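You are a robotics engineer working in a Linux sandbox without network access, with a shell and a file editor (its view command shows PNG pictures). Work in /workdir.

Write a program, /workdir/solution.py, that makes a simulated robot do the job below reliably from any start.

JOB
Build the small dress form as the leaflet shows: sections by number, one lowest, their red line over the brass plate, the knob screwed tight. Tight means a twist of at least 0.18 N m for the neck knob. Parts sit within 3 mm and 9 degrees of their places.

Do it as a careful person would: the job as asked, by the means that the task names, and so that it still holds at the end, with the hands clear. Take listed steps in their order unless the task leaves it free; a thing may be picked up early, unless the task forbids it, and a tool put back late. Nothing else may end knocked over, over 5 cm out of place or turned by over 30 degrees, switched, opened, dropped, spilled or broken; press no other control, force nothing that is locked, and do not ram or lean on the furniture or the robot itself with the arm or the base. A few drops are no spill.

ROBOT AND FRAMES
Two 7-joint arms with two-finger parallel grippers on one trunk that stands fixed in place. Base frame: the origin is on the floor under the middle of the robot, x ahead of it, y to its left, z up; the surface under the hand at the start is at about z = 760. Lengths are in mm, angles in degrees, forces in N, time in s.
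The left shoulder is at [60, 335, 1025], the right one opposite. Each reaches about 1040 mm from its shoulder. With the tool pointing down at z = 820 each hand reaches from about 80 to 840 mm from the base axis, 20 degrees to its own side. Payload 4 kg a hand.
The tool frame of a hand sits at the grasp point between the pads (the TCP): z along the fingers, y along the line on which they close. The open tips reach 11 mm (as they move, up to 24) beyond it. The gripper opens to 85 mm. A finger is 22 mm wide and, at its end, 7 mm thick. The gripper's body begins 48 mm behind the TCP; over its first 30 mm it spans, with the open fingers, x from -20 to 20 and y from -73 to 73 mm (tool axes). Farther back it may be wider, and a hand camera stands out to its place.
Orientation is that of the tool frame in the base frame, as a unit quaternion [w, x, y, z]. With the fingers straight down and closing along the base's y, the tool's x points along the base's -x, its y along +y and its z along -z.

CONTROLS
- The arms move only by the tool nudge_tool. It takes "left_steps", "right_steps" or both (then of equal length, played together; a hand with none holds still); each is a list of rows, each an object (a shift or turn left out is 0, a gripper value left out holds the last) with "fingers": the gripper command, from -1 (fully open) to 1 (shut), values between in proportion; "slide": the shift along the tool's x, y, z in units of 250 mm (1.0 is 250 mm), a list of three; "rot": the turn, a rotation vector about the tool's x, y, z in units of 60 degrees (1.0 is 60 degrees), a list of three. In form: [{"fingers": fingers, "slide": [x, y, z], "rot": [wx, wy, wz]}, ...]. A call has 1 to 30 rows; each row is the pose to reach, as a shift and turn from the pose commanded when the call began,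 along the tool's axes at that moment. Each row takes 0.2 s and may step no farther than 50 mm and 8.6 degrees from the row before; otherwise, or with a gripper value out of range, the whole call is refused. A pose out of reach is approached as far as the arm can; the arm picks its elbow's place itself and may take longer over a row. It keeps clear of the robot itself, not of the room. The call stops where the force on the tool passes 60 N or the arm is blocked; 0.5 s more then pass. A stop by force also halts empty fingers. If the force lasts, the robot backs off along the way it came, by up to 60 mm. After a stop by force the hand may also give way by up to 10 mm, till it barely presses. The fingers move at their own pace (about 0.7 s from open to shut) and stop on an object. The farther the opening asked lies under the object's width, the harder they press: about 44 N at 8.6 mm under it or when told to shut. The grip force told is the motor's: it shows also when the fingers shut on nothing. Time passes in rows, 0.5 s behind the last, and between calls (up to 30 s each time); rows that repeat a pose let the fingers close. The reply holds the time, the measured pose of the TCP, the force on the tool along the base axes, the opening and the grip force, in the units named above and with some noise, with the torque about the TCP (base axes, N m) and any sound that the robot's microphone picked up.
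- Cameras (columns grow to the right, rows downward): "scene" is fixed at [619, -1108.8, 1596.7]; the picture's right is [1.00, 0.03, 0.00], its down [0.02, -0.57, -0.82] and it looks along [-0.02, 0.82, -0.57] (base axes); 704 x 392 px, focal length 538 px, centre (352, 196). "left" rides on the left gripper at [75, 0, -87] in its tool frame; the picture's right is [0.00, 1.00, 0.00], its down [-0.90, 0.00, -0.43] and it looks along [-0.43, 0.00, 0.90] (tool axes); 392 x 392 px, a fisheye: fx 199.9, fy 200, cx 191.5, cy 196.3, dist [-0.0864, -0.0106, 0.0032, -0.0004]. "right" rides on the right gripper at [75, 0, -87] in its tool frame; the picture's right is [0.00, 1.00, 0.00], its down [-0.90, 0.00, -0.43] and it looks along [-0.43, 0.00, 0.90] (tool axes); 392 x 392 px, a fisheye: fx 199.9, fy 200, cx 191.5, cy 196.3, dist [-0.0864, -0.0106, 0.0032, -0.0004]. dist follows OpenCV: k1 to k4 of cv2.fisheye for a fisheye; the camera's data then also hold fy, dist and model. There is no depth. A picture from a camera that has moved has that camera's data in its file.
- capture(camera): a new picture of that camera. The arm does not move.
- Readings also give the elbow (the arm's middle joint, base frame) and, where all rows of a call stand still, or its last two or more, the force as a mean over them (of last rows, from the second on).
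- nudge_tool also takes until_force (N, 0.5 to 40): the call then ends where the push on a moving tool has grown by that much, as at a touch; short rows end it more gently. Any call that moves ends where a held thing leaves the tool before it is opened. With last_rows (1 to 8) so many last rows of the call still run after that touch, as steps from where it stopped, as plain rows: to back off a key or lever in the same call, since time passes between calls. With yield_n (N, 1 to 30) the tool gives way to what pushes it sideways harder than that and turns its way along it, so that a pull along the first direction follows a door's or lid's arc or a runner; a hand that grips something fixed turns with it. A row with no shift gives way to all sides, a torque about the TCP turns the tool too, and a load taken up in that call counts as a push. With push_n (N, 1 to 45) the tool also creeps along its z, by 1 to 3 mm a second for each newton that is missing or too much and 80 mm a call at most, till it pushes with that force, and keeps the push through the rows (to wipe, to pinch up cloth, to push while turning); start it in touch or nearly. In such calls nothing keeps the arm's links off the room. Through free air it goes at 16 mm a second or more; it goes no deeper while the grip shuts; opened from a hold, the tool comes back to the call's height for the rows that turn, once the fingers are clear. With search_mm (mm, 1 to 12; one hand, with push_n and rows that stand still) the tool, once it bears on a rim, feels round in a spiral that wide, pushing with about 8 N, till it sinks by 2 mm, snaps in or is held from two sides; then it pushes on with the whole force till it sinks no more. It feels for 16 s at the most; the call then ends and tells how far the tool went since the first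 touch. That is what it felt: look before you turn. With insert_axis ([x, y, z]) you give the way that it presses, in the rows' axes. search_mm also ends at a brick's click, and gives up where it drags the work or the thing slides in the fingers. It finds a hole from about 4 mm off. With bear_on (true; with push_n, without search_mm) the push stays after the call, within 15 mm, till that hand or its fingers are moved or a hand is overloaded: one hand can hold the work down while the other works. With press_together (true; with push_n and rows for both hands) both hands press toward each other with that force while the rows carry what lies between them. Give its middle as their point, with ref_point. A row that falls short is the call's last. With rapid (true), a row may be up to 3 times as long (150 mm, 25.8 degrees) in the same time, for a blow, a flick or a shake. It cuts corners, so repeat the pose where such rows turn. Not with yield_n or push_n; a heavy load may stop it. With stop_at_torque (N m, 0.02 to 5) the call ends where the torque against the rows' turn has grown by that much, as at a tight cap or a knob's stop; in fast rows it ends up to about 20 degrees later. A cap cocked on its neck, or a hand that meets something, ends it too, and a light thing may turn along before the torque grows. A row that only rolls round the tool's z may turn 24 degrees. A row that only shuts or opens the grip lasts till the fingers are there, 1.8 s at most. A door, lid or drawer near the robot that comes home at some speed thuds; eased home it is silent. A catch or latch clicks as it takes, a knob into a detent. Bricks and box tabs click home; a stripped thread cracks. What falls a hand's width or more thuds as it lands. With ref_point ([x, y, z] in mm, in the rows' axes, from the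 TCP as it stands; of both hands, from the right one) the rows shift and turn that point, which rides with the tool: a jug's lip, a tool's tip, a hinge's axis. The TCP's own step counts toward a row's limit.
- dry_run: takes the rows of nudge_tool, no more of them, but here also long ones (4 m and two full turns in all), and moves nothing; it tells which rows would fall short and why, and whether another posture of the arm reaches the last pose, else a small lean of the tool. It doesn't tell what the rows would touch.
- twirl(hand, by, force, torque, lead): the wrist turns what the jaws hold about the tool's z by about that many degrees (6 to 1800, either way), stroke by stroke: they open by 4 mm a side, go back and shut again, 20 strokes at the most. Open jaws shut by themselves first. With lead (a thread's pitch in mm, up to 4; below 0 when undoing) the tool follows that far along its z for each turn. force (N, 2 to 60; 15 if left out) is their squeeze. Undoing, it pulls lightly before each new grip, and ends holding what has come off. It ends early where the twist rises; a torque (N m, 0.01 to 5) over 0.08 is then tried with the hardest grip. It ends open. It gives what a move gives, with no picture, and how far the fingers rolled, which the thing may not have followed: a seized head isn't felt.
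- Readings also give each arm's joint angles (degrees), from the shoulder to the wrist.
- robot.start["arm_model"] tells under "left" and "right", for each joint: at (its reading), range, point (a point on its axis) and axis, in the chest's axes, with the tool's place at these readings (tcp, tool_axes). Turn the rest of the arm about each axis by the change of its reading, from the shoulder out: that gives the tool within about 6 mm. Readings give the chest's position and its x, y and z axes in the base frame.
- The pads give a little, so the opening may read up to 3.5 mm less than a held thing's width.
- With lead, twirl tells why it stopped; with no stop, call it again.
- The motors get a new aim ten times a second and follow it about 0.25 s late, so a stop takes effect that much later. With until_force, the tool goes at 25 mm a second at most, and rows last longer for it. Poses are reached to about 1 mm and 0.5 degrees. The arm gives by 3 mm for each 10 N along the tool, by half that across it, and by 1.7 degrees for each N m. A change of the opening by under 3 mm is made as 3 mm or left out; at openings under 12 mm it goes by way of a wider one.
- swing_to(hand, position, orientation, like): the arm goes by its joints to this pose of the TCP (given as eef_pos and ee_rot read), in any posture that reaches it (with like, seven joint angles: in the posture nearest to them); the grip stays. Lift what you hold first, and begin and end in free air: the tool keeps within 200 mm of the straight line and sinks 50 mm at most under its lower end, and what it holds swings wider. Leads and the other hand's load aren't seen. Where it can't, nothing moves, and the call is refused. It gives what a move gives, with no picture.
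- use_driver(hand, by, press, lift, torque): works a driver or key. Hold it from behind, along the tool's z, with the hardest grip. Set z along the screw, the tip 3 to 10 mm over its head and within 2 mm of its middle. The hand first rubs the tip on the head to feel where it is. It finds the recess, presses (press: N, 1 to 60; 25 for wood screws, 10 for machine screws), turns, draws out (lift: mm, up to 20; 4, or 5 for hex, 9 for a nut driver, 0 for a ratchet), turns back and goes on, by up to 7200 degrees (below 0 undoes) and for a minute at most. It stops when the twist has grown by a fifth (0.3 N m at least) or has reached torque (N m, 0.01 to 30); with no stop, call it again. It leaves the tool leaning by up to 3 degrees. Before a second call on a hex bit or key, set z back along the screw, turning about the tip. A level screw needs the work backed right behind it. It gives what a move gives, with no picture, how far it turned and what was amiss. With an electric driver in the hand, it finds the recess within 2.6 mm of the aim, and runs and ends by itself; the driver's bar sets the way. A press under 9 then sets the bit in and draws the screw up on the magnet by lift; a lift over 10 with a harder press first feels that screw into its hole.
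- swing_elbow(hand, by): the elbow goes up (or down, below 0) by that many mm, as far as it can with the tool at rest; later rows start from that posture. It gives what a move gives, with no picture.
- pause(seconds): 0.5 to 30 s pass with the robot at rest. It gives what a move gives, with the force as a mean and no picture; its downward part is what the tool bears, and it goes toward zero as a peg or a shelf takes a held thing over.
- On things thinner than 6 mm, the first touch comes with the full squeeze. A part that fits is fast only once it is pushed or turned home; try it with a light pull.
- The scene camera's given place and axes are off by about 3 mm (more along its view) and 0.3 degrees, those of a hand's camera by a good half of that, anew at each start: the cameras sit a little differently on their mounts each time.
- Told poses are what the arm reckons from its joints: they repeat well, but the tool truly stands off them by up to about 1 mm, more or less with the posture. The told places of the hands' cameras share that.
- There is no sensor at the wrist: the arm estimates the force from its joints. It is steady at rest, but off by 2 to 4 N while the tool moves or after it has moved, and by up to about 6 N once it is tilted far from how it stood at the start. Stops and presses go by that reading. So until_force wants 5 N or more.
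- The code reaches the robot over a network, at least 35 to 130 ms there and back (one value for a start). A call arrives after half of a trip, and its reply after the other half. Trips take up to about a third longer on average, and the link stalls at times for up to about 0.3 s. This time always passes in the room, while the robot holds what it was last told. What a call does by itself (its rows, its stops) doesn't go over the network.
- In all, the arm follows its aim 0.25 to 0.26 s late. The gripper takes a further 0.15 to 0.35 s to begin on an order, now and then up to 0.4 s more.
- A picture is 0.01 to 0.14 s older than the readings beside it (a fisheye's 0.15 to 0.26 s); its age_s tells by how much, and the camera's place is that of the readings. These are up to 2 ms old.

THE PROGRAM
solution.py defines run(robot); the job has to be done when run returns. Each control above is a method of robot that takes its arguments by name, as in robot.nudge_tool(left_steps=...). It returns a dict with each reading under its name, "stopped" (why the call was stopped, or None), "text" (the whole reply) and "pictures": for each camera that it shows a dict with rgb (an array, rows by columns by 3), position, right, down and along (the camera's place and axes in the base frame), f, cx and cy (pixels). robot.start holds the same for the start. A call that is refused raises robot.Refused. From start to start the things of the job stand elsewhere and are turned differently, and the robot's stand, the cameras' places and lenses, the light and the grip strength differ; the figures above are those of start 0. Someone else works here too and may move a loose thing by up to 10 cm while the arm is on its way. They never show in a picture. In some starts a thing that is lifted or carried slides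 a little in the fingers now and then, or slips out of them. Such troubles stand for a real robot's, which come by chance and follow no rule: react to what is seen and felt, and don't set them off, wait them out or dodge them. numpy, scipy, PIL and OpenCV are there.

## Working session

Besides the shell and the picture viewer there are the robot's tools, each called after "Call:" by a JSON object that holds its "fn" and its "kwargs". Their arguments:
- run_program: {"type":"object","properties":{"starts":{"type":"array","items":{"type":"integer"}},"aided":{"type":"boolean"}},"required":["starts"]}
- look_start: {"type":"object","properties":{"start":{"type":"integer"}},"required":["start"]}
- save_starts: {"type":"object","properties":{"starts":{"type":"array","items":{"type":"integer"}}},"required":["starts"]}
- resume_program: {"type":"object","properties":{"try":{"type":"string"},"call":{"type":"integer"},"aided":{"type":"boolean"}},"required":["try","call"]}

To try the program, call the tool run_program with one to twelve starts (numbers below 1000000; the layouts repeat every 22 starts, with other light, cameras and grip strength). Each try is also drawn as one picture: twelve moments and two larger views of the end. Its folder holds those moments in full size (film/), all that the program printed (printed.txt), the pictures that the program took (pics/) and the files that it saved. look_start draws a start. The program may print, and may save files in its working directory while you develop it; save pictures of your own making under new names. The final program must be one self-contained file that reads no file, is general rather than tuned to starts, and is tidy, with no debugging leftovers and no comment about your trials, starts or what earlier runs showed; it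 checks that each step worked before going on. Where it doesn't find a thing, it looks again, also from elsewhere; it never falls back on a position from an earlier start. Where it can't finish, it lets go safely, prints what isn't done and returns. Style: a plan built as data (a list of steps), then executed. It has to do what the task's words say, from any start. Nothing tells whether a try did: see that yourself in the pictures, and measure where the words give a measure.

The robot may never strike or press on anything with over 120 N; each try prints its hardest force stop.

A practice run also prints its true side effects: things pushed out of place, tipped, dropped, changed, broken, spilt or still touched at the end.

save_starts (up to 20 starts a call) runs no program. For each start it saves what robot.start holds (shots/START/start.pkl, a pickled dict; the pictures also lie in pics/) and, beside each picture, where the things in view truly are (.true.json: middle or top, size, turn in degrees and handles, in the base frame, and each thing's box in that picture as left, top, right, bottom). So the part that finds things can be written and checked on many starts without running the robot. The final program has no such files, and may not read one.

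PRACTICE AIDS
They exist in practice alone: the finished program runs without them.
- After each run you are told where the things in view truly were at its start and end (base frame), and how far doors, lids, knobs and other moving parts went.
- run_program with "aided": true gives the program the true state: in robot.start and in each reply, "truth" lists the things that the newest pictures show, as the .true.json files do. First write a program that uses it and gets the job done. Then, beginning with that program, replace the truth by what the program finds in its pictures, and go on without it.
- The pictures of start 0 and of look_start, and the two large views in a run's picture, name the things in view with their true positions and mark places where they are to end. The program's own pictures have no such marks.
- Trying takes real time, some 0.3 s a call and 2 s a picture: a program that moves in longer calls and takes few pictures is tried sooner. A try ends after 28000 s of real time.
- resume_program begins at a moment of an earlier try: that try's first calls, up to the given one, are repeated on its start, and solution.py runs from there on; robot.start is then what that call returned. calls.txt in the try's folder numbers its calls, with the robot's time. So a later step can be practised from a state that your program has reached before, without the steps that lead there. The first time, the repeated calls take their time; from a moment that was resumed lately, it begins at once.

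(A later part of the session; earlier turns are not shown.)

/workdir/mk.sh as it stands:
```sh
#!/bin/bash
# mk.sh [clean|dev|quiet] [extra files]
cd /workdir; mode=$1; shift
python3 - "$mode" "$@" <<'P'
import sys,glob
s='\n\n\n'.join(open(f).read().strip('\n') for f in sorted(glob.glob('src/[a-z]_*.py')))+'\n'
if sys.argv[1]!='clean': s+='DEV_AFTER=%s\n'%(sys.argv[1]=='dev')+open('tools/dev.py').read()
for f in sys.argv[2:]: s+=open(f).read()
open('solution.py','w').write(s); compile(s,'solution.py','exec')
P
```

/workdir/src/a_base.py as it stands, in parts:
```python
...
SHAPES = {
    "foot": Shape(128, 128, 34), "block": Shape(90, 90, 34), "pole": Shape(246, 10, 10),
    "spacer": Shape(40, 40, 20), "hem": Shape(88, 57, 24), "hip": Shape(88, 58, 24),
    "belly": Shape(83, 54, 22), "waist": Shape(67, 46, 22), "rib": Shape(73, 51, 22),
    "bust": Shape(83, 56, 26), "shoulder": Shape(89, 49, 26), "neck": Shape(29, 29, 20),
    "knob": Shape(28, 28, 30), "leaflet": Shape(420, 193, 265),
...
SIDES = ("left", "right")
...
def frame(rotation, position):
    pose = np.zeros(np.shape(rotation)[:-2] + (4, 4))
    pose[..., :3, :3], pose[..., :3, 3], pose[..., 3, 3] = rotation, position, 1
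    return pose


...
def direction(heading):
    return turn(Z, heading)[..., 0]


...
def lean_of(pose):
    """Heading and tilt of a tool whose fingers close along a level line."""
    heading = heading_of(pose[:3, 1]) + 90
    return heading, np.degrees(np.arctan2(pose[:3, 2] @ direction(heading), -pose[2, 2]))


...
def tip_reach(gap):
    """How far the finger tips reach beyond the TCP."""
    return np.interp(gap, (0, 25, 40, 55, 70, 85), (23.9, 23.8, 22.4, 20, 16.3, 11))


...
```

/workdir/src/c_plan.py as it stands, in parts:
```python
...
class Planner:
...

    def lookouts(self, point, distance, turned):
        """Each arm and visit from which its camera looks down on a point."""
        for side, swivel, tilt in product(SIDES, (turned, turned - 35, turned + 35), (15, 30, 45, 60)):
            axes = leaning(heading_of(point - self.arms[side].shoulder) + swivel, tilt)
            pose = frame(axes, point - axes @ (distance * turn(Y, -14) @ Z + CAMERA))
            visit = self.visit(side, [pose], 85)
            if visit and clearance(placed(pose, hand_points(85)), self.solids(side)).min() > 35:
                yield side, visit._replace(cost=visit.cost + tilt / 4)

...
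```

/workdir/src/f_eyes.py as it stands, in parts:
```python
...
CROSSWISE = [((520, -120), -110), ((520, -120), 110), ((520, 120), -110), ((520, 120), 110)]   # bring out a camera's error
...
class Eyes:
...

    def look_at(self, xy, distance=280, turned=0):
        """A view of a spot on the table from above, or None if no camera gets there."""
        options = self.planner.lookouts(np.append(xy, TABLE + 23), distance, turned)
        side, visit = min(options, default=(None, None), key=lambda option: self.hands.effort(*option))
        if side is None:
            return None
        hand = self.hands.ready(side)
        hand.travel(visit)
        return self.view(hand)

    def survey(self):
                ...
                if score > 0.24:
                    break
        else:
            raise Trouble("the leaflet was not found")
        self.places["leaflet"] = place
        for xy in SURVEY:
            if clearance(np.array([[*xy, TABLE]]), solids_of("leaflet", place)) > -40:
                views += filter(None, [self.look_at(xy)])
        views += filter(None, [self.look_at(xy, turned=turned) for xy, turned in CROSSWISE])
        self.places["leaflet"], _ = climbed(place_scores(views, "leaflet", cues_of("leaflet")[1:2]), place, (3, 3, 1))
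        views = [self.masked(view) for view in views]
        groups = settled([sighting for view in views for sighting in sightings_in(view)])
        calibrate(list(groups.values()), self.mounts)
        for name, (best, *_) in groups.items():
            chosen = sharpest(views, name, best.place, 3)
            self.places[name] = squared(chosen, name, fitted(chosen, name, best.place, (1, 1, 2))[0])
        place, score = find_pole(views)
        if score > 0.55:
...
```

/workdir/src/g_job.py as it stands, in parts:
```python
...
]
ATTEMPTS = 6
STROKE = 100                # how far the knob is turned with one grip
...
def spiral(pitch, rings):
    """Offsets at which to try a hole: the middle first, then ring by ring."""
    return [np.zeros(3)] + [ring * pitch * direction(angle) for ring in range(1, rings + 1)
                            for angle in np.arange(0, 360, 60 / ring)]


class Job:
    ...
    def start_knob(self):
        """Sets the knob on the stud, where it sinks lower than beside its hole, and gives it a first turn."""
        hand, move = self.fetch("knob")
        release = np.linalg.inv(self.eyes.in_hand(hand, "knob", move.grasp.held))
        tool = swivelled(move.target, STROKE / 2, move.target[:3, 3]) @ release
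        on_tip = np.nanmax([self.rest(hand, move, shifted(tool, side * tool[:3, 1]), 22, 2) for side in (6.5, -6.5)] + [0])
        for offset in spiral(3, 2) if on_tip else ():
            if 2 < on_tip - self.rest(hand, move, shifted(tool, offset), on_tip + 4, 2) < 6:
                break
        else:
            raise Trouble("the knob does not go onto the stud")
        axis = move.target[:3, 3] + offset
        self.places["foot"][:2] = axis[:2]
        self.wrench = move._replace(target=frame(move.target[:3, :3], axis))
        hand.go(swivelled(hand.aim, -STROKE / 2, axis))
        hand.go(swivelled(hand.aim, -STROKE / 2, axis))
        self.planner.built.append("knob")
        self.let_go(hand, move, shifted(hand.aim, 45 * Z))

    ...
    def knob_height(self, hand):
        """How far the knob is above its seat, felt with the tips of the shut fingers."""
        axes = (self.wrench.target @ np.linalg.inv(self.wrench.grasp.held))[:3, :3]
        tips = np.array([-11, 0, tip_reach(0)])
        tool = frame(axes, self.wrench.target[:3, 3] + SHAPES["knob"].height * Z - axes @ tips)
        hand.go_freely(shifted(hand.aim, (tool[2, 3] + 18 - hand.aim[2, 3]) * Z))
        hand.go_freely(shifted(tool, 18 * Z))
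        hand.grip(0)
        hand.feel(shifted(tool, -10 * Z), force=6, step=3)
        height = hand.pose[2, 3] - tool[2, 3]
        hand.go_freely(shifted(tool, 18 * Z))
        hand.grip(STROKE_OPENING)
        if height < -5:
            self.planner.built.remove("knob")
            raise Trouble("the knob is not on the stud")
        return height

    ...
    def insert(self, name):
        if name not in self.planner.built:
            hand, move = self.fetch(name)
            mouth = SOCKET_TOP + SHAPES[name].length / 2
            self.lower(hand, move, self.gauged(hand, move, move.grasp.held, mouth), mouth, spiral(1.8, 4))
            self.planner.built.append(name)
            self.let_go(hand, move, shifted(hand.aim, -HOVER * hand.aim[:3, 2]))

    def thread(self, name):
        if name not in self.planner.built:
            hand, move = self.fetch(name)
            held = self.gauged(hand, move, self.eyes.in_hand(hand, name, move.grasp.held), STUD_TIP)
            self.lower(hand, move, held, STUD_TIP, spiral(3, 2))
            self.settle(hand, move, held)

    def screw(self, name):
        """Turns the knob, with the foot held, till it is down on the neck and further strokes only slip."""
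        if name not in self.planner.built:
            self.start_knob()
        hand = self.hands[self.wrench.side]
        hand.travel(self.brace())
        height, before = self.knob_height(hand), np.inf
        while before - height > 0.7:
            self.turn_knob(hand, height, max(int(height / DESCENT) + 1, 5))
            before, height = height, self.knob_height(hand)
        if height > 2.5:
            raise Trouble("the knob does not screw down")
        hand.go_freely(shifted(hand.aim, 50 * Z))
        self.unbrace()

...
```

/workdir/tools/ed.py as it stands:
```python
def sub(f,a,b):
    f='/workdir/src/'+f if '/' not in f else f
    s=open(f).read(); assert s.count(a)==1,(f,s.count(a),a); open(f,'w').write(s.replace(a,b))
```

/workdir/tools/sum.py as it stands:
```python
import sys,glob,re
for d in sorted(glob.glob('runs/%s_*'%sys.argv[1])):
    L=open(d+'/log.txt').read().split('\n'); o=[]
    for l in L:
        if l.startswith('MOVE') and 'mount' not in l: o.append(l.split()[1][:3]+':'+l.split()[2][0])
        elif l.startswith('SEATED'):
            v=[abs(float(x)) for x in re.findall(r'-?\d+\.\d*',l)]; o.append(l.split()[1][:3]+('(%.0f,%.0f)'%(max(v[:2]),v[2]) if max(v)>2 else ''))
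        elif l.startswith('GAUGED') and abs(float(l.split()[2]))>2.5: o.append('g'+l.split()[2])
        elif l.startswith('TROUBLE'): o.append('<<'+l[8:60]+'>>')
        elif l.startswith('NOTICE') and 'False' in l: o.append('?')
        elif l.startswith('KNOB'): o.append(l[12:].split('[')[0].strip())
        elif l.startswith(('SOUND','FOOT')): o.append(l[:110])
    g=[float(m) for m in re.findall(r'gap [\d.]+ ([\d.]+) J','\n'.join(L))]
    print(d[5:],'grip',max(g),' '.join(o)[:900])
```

```bash
cd /workdir && cat > /tmp/e6.py <<'E'
import sys; sys.path.insert(0,'tools')
from ed import sub
sub('f_eyes.py','''    def look_at(self, xy, distance=280, turned=0):''','''    def look_at(self, xy, distance=280, turned=0, sides=SIDES):''')
sub('f_eyes.py','''TABLE + 23), distance, turned)''','''TABLE + 23), distance, turned, sides)''')
sub('c_plan.py','''    def lookouts(self, point, distance, turned):''','''    def lookouts(self, point, distance, turned, sides):''')
sub('c_plan.py','''product(SIDES, (turned, turned - 35''','''product(sides, (turned, turned - 35''')
sub('f_eyes.py','''        views += filter(None, [self.look_at(xy, turned=turned) for xy, turned in CROSSWISE])
''','''        for side, (xy, turned) in product(sorted(SIDES, key=self.hands.change_cost), CROSSWISE):
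            views += filter(None, [self.look_at(xy, turned=turned, sides=[side])])
''')
sub('g_job.py','STUD_TIP, spiral(3, 2))','STUD_TIP, spiral(3, 3))')
sub('g_job.py','for offset in spiral(3, 2) if','for offset in spiral(3, 3) if')
sub('g_job.py','spiral(1.8, 4))','spiral(1.8, 5))')
E
python3 /tmp/e6.py; ./mk.sh quiet
```

```text
(no output)
```

Call:
{"fn": "run_program", "kwargs": {"starts": [30,35,36,37,38,39], "aided": true}}

```text
start 30: the program ran to its end; ended at 862 s after 371 calls; force stops 0; side effects: none; picture: runs/037_start30/film.png
truly, at the start (base frame, mm): form foot middle [562.0, 121.0, 777.0], turned -22.0 degrees; form pole middle [601.0, -74.0, 770.0], turned -50.0 degrees; hem spacer middle [568.0, -224.0, 770.0], turned -168.0 degrees; hem section middle [364.0, 284.0, 772.0], turned 111.0 degrees; hip section middle [490.0, -56.0, 772.0], turned 75.0 degrees; belly section middle [608.0, 276.0, 771.0], turned -68.0 degrees; waist section middle [675.0, -169.0, 771.0], turned 173.0 degrees; rib section middle [402.0, 48.0, 771.0], turned -64.0 degrees; bust section middle [522.0, 395.0, 773.0], turned -58.0 degrees; shoulder section middle [491.0, 277.0, 773.0], turned -45.0 degrees; form neck middle [846.0, 38.0, 770.0], turned -79.0 degrees; neck knob middle [621.0, -8.0, 775.0], turned -48.0 degrees; leaflet middle [808.0, 366.0, 893.0], turned -63.0 degrees
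truly, at the end (base frame, mm): form foot middle [562.0, 121.0, 777.0], turned -22.0 degrees; form pole middle [562.0, 121.0, 892.0], turned -27.0 degrees; hem spacer middle [562.0, 121.0, 808.0], turned -113.0 degrees; hem section middle [562.0, 121.0, 830.0], turned -22.0 degrees; hip section middle [562.0, 121.0, 854.0], turned -24.0 degrees; belly section middle [562.0, 121.0, 877.0], turned -25.0 degrees; waist section middle [562.0, 121.0, 899.0], turned -23.0 degrees; rib section middle [561.0, 120.0, 921.0], turned -25.0 degrees; bust section middle [560.0, 118.0, 945.0], turned -26.0 degrees; shoulder section middle [562.0, 121.0, 971.0], turned -26.0 degrees; form neck middle [562.0, 121.0, 994.0], turned -119.0 degrees; neck knob middle [562.0, 121.0, 1019.0], turned 83.0 degrees
The dress form is built.

start 35: the program ran to its end; ended at 903 s after 379 calls; force stops 0; side effects: none; picture: runs/037_start35/film.png
truly, at the start (base frame, mm): form foot middle [656.0, -148.0, 777.0], turned -66.0 degrees; form pole middle [809.0, -476.0, 770.0], turned -152.0 degrees; hem spacer middle [913.0, -200.0, 770.0], turned -165.0 degrees; hem section middle [408.0, 51.0, 772.0], turned 159.0 degrees; hip section middle [636.0, -342.0, 772.0], turned 38.0 degrees; belly section middle [660.0, 60.0, 771.0], turned -50.0 degrees; waist section middle [704.0, -519.0, 771.0], turned -170.0 degrees; rib section middle [466.0, -134.0, 771.0], turned -48.0 degrees; bust section middle [569.0, 163.0, 773.0], turned -69.0 degrees; shoulder section middle [515.0, -31.0, 773.0], turned 76.0 degrees; form neck middle [721.0, -6.0, 770.0], turned 7.0 degrees; neck knob middle [784.0, -216.0, 775.0], turned -83.0 degrees; pole block middle [896.0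, -409.0, 777.0], turned -63.0 degrees
truly, at the end (base frame, mm): form foot middle [656.0, -149.0, 777.0], turned -66.0 degrees; form pole middle [656.0, -149.0, 892.0], turned 110.0 degrees; hem spacer middle [656.0, -149.0, 808.0], turned -158.0 degrees; hem section middle [656.0, -149.0, 830.0], turned -66.0 degrees; hip section middle [656.0, -149.0, 854.0], turned -67.0 degrees; belly section middle [656.0, -149.0, 877.0], turned -68.0 degrees; waist section middle [656.0, -149.0, 899.0], turned -66.0 degrees; rib section middle [655.0, -149.0, 921.0], turned -70.0 degrees; bust section middle [653.0, -150.0, 945.0], turned -67.0 degrees; shoulder section middle [655.0, -149.0, 971.0], turned -69.0 degrees; form neck middle [656.0, -149.0, 994.0], turned 18.0 degrees; neck knob middle [656.0, -149.0, 1019.0], turned -56.0 degrees
The dress form is built.

start 36: the program ran to its end; ended at 993 s after 438 calls; force stops 0; side effects: none; picture: runs/037_start36/film.png
truly, at the start (base frame, mm): form foot middle [672.0, 4.0, 777.0], turned -125.0 degrees; form pole middle [790.0, -45.0, 770.0], turned 118.0 degrees; hem spacer middle [872.0, -202.0, 770.0], turned -171.0 degrees; hem section middle [285.0, 180.0, 772.0], turned -145.0 degrees; hip section middle [557.0, -77.0, 772.0], turned 134.0 degrees; belly section middle [557.0, 184.0, 771.0], turned -62.0 degrees; waist section middle [683.0, -350.0, 771.0], turned -56.0 degrees; rib section middle [397.0, 110.0, 771.0], turned 120.0 degrees; bust section middle [482.0, 287.0, 773.0], turned -50.0 degrees; shoulder section middle [531.0, 61.0, 773.0], turned -95.0 degrees; form neck middle [473.0, -141.0, 770.0], turned -123.0 degrees; neck knob middle [651.0, -140.0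, 775.0], turned -158.0 degrees; pole block middle [790.0, -303.0, 777.0], turned -63.0 degrees; leaflet middle [773.0, 260.0, 893.0], turned -63.0 degrees
truly, at the end (base frame, mm): form foot middle [673.0, 3.0, 777.0], turned -126.0 degrees; form pole middle [673.0, 3.0, 892.0], turned 140.0 degrees; hem section middle [673.0, 3.0, 830.0], turned -126.0 degrees; hip section middle [672.0, 3.0, 854.0], turned -128.0 degrees; belly section middle [673.0, 3.0, 877.0], turned -128.0 degrees; waist section middle [672.0, 3.0, 899.0], turned -129.0 degrees; rib section middle [672.0, 4.0, 921.0], turned -129.0 degrees; bust section middle [670.0, 5.0, 945.0], turned -130.0 degrees; shoulder section middle [672.0, 4.0, 971.0], turned -128.0 degrees; form neck middle [672.0, 3.0, 994.0], turned -131.0 degrees; neck knob middle [673.0, 3.0, 1019.0], turned -83.0 degrees
The dress form is built.

start 37: the program ran to its end; ended at 1102 s after 502 calls; force stops 0; side effects: none; picture: runs/037_start37/film.png
truly, at the start (base frame, mm): form foot middle [661.0, -47.0, 777.0], turned 50.0 degrees; form pole middle [876.0, -187.0, 770.0], turned 97.0 degrees; hem spacer middle [572.0, -328.0, 770.0], turned 78.0 degrees; hem section middle [457.0, 119.0, 772.0], turned -84.0 degrees; hip section middle [527.0, -211.0, 772.0], turned 76.0 degrees; belly section middle [642.0, 118.0, 771.0], turned -43.0 degrees; waist section middle [746.0, -247.0, 771.0], turned -165.0 degrees; rib section middle [338.0, 174.0, 771.0], turned -39.0 degrees; bust section middle [520.0, 305.0, 773.0], turned -46.0 degrees; shoulder section middle [496.0, 215.0, 773.0], turned -60.0 degrees; form neck middle [799.0, -12.0, 770.0], turned 62.0 degrees; neck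 knob middle [474.0, -135.0, 775.0], turned 130.0 degrees; leaflet middle [808.0, 295.0, 893.0], turned -63.0 degrees
truly, at the end (base frame, mm): form foot middle [706.0, -129.0, 777.0], turned 53.0 degrees; hem section middle [707.0, -128.0, 830.0], turned 53.0 degrees; hip section middle [706.0, -128.0, 854.0], turned 51.0 degrees; belly section middle [706.0, -128.0, 877.0], turned 50.0 degrees; waist section middle [707.0, -128.0, 899.0], turned 53.0 degrees; rib section middle [707.0, -129.0, 921.0], turned 50.0 degrees; bust section middle [709.0, -131.0, 945.0], turned 51.0 degrees; shoulder section middle [707.0, -129.0, 971.0], turned 52.0 degrees; form neck middle [706.0, -129.0, 994.0], turned 47.0 degrees; neck knob middle [706.0, -128.0, 1019.0], turned -172.0 degrees
Trouble at 'insert pole': the foot is not where it was.
Trouble at 'thread belly': the right arm was stopped: stopped (right hand): the held thing left the tool; the commanded pose is now the measured one.
The dress form is built.

start 38: the program ran to its end; ended at 1385 s after 677 calls; force stops 0; side effects: none; picture: runs/037_start38/film.png
truly, at the start (base frame, mm): form foot middle [689.0, 31.0, 777.0], turned -63.0 degrees; form pole middle [639.0, -296.0, 770.0], turned 177.0 degrees; hem spacer middle [824.0, -7.0, 770.0], turned 165.0 degrees; hem section middle [469.0, 222.0, 772.0], turned -57.0 degrees; hip section middle [595.0, -154.0, 772.0], turned 70.0 degrees; belly section middle [679.0, 205.0, 771.0], turned -68.0 degrees; waist section middle [778.0, -310.0, 771.0], turned -115.0 degrees; rib section middle [542.0, 99.0, 771.0], turned -171.0 degrees; bust section middle [609.0, 315.0, 773.0], turned -54.0 degrees; shoulder section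 middle [567.0, 215.0, 773.0], turned -60.0 degrees; form neck middle [615.0, 144.0, 770.0], turned 129.0 degrees; neck knob middle [778.0, -144.0, 775.0], turned -162.0 degrees; leaflet middle [879.0, 295.0, 893.0], turned -63.0 degrees
truly, at the end (base frame, mm): form foot middle [689.0, 30.0, 777.0], turned -63.0 degrees; form pole middle [689.0, 31.0, 892.0], turned 116.0 degrees; hem spacer middle [689.0, 31.0, 808.0], turned -150.0 degrees; hem section middle [689.0, 30.0, 830.0], turned -60.0 degrees; hip section middle [689.0, 31.0, 854.0], turned -61.0 degrees; belly section middle [689.0, 30.0, 877.0], turned -60.0 degrees; waist section middle [689.0, 30.0, 899.0], turned -60.0 degrees; rib section middle [688.0, 30.0, 921.0], turned -62.0 degrees; bust section middle [686.0, 29.0, 945.0], turned -63.0 degrees; shoulder section middle [688.0, 30.0, 971.0], turned -62.0 degrees; form neck middle [689.0, 30.0, 994.0], turned 114.0 degrees; neck knob middle [689.0, 31.0, 1019.0], turned 63.0 degrees
Trouble at 'screw knob': the knob is not on the stud.
Trouble at 'screw knob': the knob was not found.
Trouble at 'screw knob': the knob was not found.
Trouble at 'screw knob': the knob was not found.
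Trouble at 'screw knob': the knob was not found.
Trouble at 'screw knob': the knob was not found.
Not done: screw knob

start 39: the program ran to its end; ended at 1020 s after 441 calls; force stops 0; side effects: none; picture: runs/037_start39/film.png
truly, at the start (base frame, mm): form foot middle [680.0, 39.0, 777.0], turned 169.0 degrees; form pole middle [652.0, -157.0, 770.0], turned -15.0 degrees; hem spacer middle [528.0, 103.0, 770.0], turned 19.0 degrees; hem section middle [338.0, 277.0, 772.0], turned 153.0 degrees; hip section middle [516.0, -127.0, 772.0], turned 176.0 degrees; belly section middle [593.0, 241.0, 771.0], turned 135.0 degrees; waist section middle [576.0, -214.0, 771.0], turned -95.0 degrees; rib section middle [436.0, 63.0, 771.0], turned -168.0 degrees; bust section middle [428.0, 366.0, 773.0], turned -132.0 degrees; shoulder section middle [444.0, 216.0, 773.0], turned -24.0 degrees; form neck middle [581.0, -52.0, 770.0], turned 52.0 degrees; neck knob middle [636.0, -92.0, 775.0], turned 136.0 degrees; leaflet middle [808.0, 366.0, 893.0], turned -63.0 degrees
truly, at the end (base frame, mm): form foot middle [680.0, 39.0, 777.0], turned 170.0 degrees; form pole middle [680.0, 39.0, 892.0], turned 76.0 degrees; hem spacer middle [680.0, 39.0, 808.0], turned -10.0 degrees; hem section middle [680.0, 39.0, 830.0], turned 170.0 degrees; hip section middle [680.0, 39.0, 854.0], turned 170.0 degrees; belly section middle [680.0, 39.0, 877.0], turned 169.0 degrees; waist section middle [680.0, 39.0, 899.0], turned 170.0 degrees; rib section middle [680.0, 40.0, 921.0], turned 169.0 degrees; bust section middle [680.0, 43.0, 945.0], turned 168.0 degrees; shoulder section middle [680.0, 40.0, 971.0], turned 169.0 degrees; form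 neck middle [680.0, 40.0, 994.0], turned 75.0 degrees; neck knob middle [680.0, 39.0, 1019.0], turned -170.0 degrees
Trouble at 'thread hem': the fingers met something over the hem.
Trouble at 'thread shoulder': the shoulder does not go in.
The dress form is built.
```

```bash
cd /workdir; python3 tools/sum.py 037 | cut -c1-420; c() { sed 's/ nudge / /; s/gap //; s/  */ /g; s/J \[.*\]//' | cut -c1-${1:-100}; }; grep -B14 'not on the stud' runs/037_start38/log.txt | c
```

```text
037_start30 grip 43.5 pol spa hem hip bel:s bel wai:s wai rib bus sho nec 6.6 tq 0.1 tq 0.15 0.03 0.01 0.0 0.17 0.12 -0.13 -0.5 tq 0.12 -0.13 0.1 0.37 0.28 0.38 0.4
037_start35 grip 31.5 pol spa hem:s hem hip bel:s bel wai:s wai rib bus sho nec 6.3 tq -0.4 tq 0.04 0.27 0.09 0.19 0.06 0.22 0.05 -0.9 tq 0.22 0.05 0.25 0.28 0.29 0.41 0.41
037_start36 grip 22.4 pol:s ? pol:s ? pol spa:s ? spa:s ? ? spa hem:s hem hip bel:s bel wai:s wai rib:s rib bus:s bus sho nec 6.9 tq 0.1 tq -0.38 -0.28 -0.26 -0.2 -0.14 -0.22 -0.35 -0.0 tq -0.22 -0.35 -0.08 -0.1 -0.06 -0.02 -0.11
037_start37 grip 24.7 pol:d ? pol:d ? pol:s <<the foot is not where it was>> FOOT [ 703.5 -128.6   53.5] [-2.5 -0.6  0.5] g8.7 pol spa hem:s hem hip bel:s SOUND travel<thread ['heard: thud'] <<the right arm was stopped: stopped (right hand): the>> bel:s bel wai:s g-5.6 wai rib:s rib bus:s bus sho:s sho g-3.8 nec 6.3 tq -0.3 tq -0.23 -0.23 -0.11 -0.23 -0.16 -0.05 -0.03 -0.7 tq -0.05 -0.03 -0.17 0.11 0.1 0.09 0.06
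037_start38 grip 22.6 pol spa hem(3,0) hip:s hip bel:s bel wai:s wai rib:s rib:s rib bus(3,0) sho nec 6.5 tq <<the knob is not on the stud>> ? ? ? ? ? ? ? ? ? ? ? ? ? ? ? ? ? ? ? ? ? ? ? ? ? <<the knob was not found>> ? ? ? ? ? ? ? ? ? ? ? ? ? ? ? ? ? ? ? ? ? ? ? ? ? <<the knob was not found>> ? ? ? ? ? ? ? ? ? ? ? ? ? ? ? ? ? ? ? ? ? ? ? ? ? <<the knob was not found>> ? ? ? ? ? ? ? ? ? ? ? ? ? ? ? ? ? ? ? ? ? ? ? ? 
037_start39 grip 32.4 pol spa hem:s <<the fingers met something over the hem>> bus:s hem:s hem:s hem:s hem hip bel g-5.1 wai rib bus sho:s g-3.0 <<the shoulder does not go in>> nec 6.6 tq 0.1 tq -0.11 -0.02 -0.11 -0.05 -0.04 -0.11 -0.06 -0.6 tq -0.11 -0.06 0.06 0.09 0.12 -0.06 0.21 -0.5 tq -0.06 0.21 0.15 0.25 0.2 0.17 0.01
 #368 839 r turn_knob<screw [ 686.2 35.6 1034.4] F [ 0.7 -1.3 -1.4] 28.1 21.8  
 #369 843 r turn_knob<screw [ 689.5 28.7 1033.8] F [-0.1 0.2 0.9] 39.9 0.0  
 #370 846 r turn_knob<screw [ 685.8 35.2 1033.6] F [ 1.5 -0.4 -2.5] 28.1 22.6  
 #371 850 r turn_knob<screw [ 690. 27.9 1034.3] F [-0.7 1.8 -3. ] 39.9 0.0  
 #372 854 r turn_knob<screw [ 685.7 35. 1034.1] F [ 1.1 -1.2 -0.8] 28.1 21.6  
 #373 857 r turn_knob<screw [ 690.3 28.2 1033.3] F [-1.3 2. -0.1] 39.9 0.2  
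 #374 861 r turn_knob<screw [ 686.1 35.3 1033.5] F [-0.5 0.1 0. ] 28.1 21.3  
 #375 862 r turn_knob<screw [ 685.6 35.4 1034.2] F [-0.4 0.6 -0.4] 39.9 0.2  
 #376 863 r knob_height<screw [ 686.1 34.5 1078.1] F [ 1.1 -0.2 -0.2] 39.9 0.1  
 #377 866 r knob_height<screw [ 690.7 33.6 1079.4] F [ 1.2 0.8 -0.2] 39.9 0.1  
 #378 867 r knob_height<screw [ 691.1 33.7 1079.7] F [1.4 0.9 0. ] 0.0 16.6  
 #379 870 r knob_height<screw [ 691.1 33.4 1051.2] F [-0.6 0.2 0.4] 0.0 17.0  
 #380 871 r knob_height<screw [ 691.2 33.4 1079.2] F [-0.1 1.1 -0.1] 0.0 17.0  
 #381 872 r knob_height<screw [ 690.4 33.4 1079.1] F [ 0.3 1. -0.8] 39.9 0.2  
TROUBLE the knob is not on the stud
```

```bash
cd /workdir && c() { sed 's/ nudge / /; s/gap //; s/  */ /g' | cut -c1-${1:-120}; }; grep -B5 'met something' runs/037_start39/log.txt | c; awk '/MOVE shoulder mount/{c++} c==1' runs/037_start39/log.txt | grep 'INHAND\|GAUGED\|stopped' | c | head -12
```

```text
 #84 214 r swing travel<thread [338. 276.7 851.4] F [ 1.5 -1.2 -0.3] 85.2 0.1 J [ 60 60 -15 44 14 76 82] 
 #85 pic 25 corrected<thread
NOTICE hem True [-45.6 -8.5 1. ] wrong: [('hem', array([-45.6, -8.5, 1. ]))]
 #86 216 r take<thread [339.6 278.6 813.9] F [ 0.2 0.6 -0.2] 75.1 0.1 J [ 60 63 -15 46 14 72 82] 
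 #87 218 r take<thread [340.3 279.9 798.2] F [-0.5 0.5 0.7] 75.1 0.7 J [ 60 64 -15 48 14 70 81] stopped in row 6 (right 
TROUBLE the fingers met something over the hem
INHAND shoulder change [0.2 0. 0. ] 0.0 err [-2.7 -1.4 -0.9] (np.float64(1.8), 5)
 #281 616 l rest<gauged [ 665.7 31. 1041.5] F [ 0.8 -1.9 -0.9] 45.2 28.0 J [ 29 26 -9 100 -92 -25 79] stopped in row 7 (
GAUGED shoulder -3.0
 #283 620 l lower<thread [ 667.5 40.5 1012.6] F [ 0.4 -1.4 0.4] 45.2 28.1 J [ 29 28 -8 103 -79 -24 66] stopped in row 10
 #284 621 l lower<thread [ 667.7 41. 1012.1] F [ 0.6 -1.8 0.4] 45.2 27.3 J [ 29 28 -7 103 -79 -24 65] stopped in row 4 (
 #286 624 l lower<thread [ 667.2 40. 1014. ] F [-0.1 -1.8 -0.8] 45.2 27.6 J [ 32 29 -7 102 -85 -27 68] stopped in row 4 
 #288 626 l lower<thread [ 666.5 40.8 1012.4] F [ 0. -1.7 -0.5] 45.2 27.3 J [ 28 28 -7 104 -75 -20 65] stopped in row 5 
 #290 629 l lower<thread [ 666.9 39.4 1018.5] F [ 0.1 -1.4 -1.4] 45.2 27.6 J [ 34 29 -5 100 -91 -30 71] stopped in row 4
 #292 632 l lower<thread [ 668.1 42.8 1016.7] F [-0.5 -2.2 -6.6] 45.2 27.8 J [ 26 27 -6 104 -71 -14 64] stopped in row 4
 #294 635 l lower<thread [ 667.5 38.7 1024.6] F [ 0.4 -1.7 -2.5] 45.2 27.5 J [ 39 30 -2 97 -97 -35 72] stopped in row 4 
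 #296 638 l lower<thread [ 667.5 42.6 1023.5] F [ 1.1 -1.6 -2. ] 45.2 27.4 J [ 16 26 -15 105 -61 -13 62] stopped in row 
 #298 641 l lower<thread [ 666.8 41. 1012. ] F [ 1.4 0. -0.5] 45.2 27.5 J [ 34 28 -1 103 -81 -20 67] stopped in row 7 (l
```

```bash
cd /workdir && cat > /tmp/e7.py <<'E'
import sys; sys.path.insert(0,'tools')
from ed import sub
sub('g_job.py','''        axes = (self.wrench.target @ np.linalg.inv(self.wrench.grasp.held))[:3, :3]
        tips = np.array([-11, 0, tip_reach(0)])
        tool = frame(axes, self.wrench.target[:3, 3] + SHAPES["knob"].height * Z - axes @ tips)
''','''        gripping = self.wrench.target @ np.linalg.inv(self.wrench.grasp.held)
        near_edge = self.wrench.target[:3, 3] + SHAPES["knob"].height * Z - 3 * direction(lean_of(gripping)[0])
        tool = frame(gripping[:3, :3], near_edge - gripping[:3, :3] @ (-2, 0, tip_reach(0)))
''')
sub('g_job.py','if height > 2.5:','if height > 3.5:')
sub('g_job.py','ATTEMPTS = 6','ATTEMPTS = 8')
E
python3 /tmp/e7.py; sed -i 's/print(d\[5:\],.grip.,max(g),. ..join(o)\[:900\])/print(d[5:],"grip",max(g),re.sub(r"(\\? ){4,}","???? "," ".join(o))[:600])/' tools/sum.py; ./mk.sh quiet
```

```text
(no output)
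```

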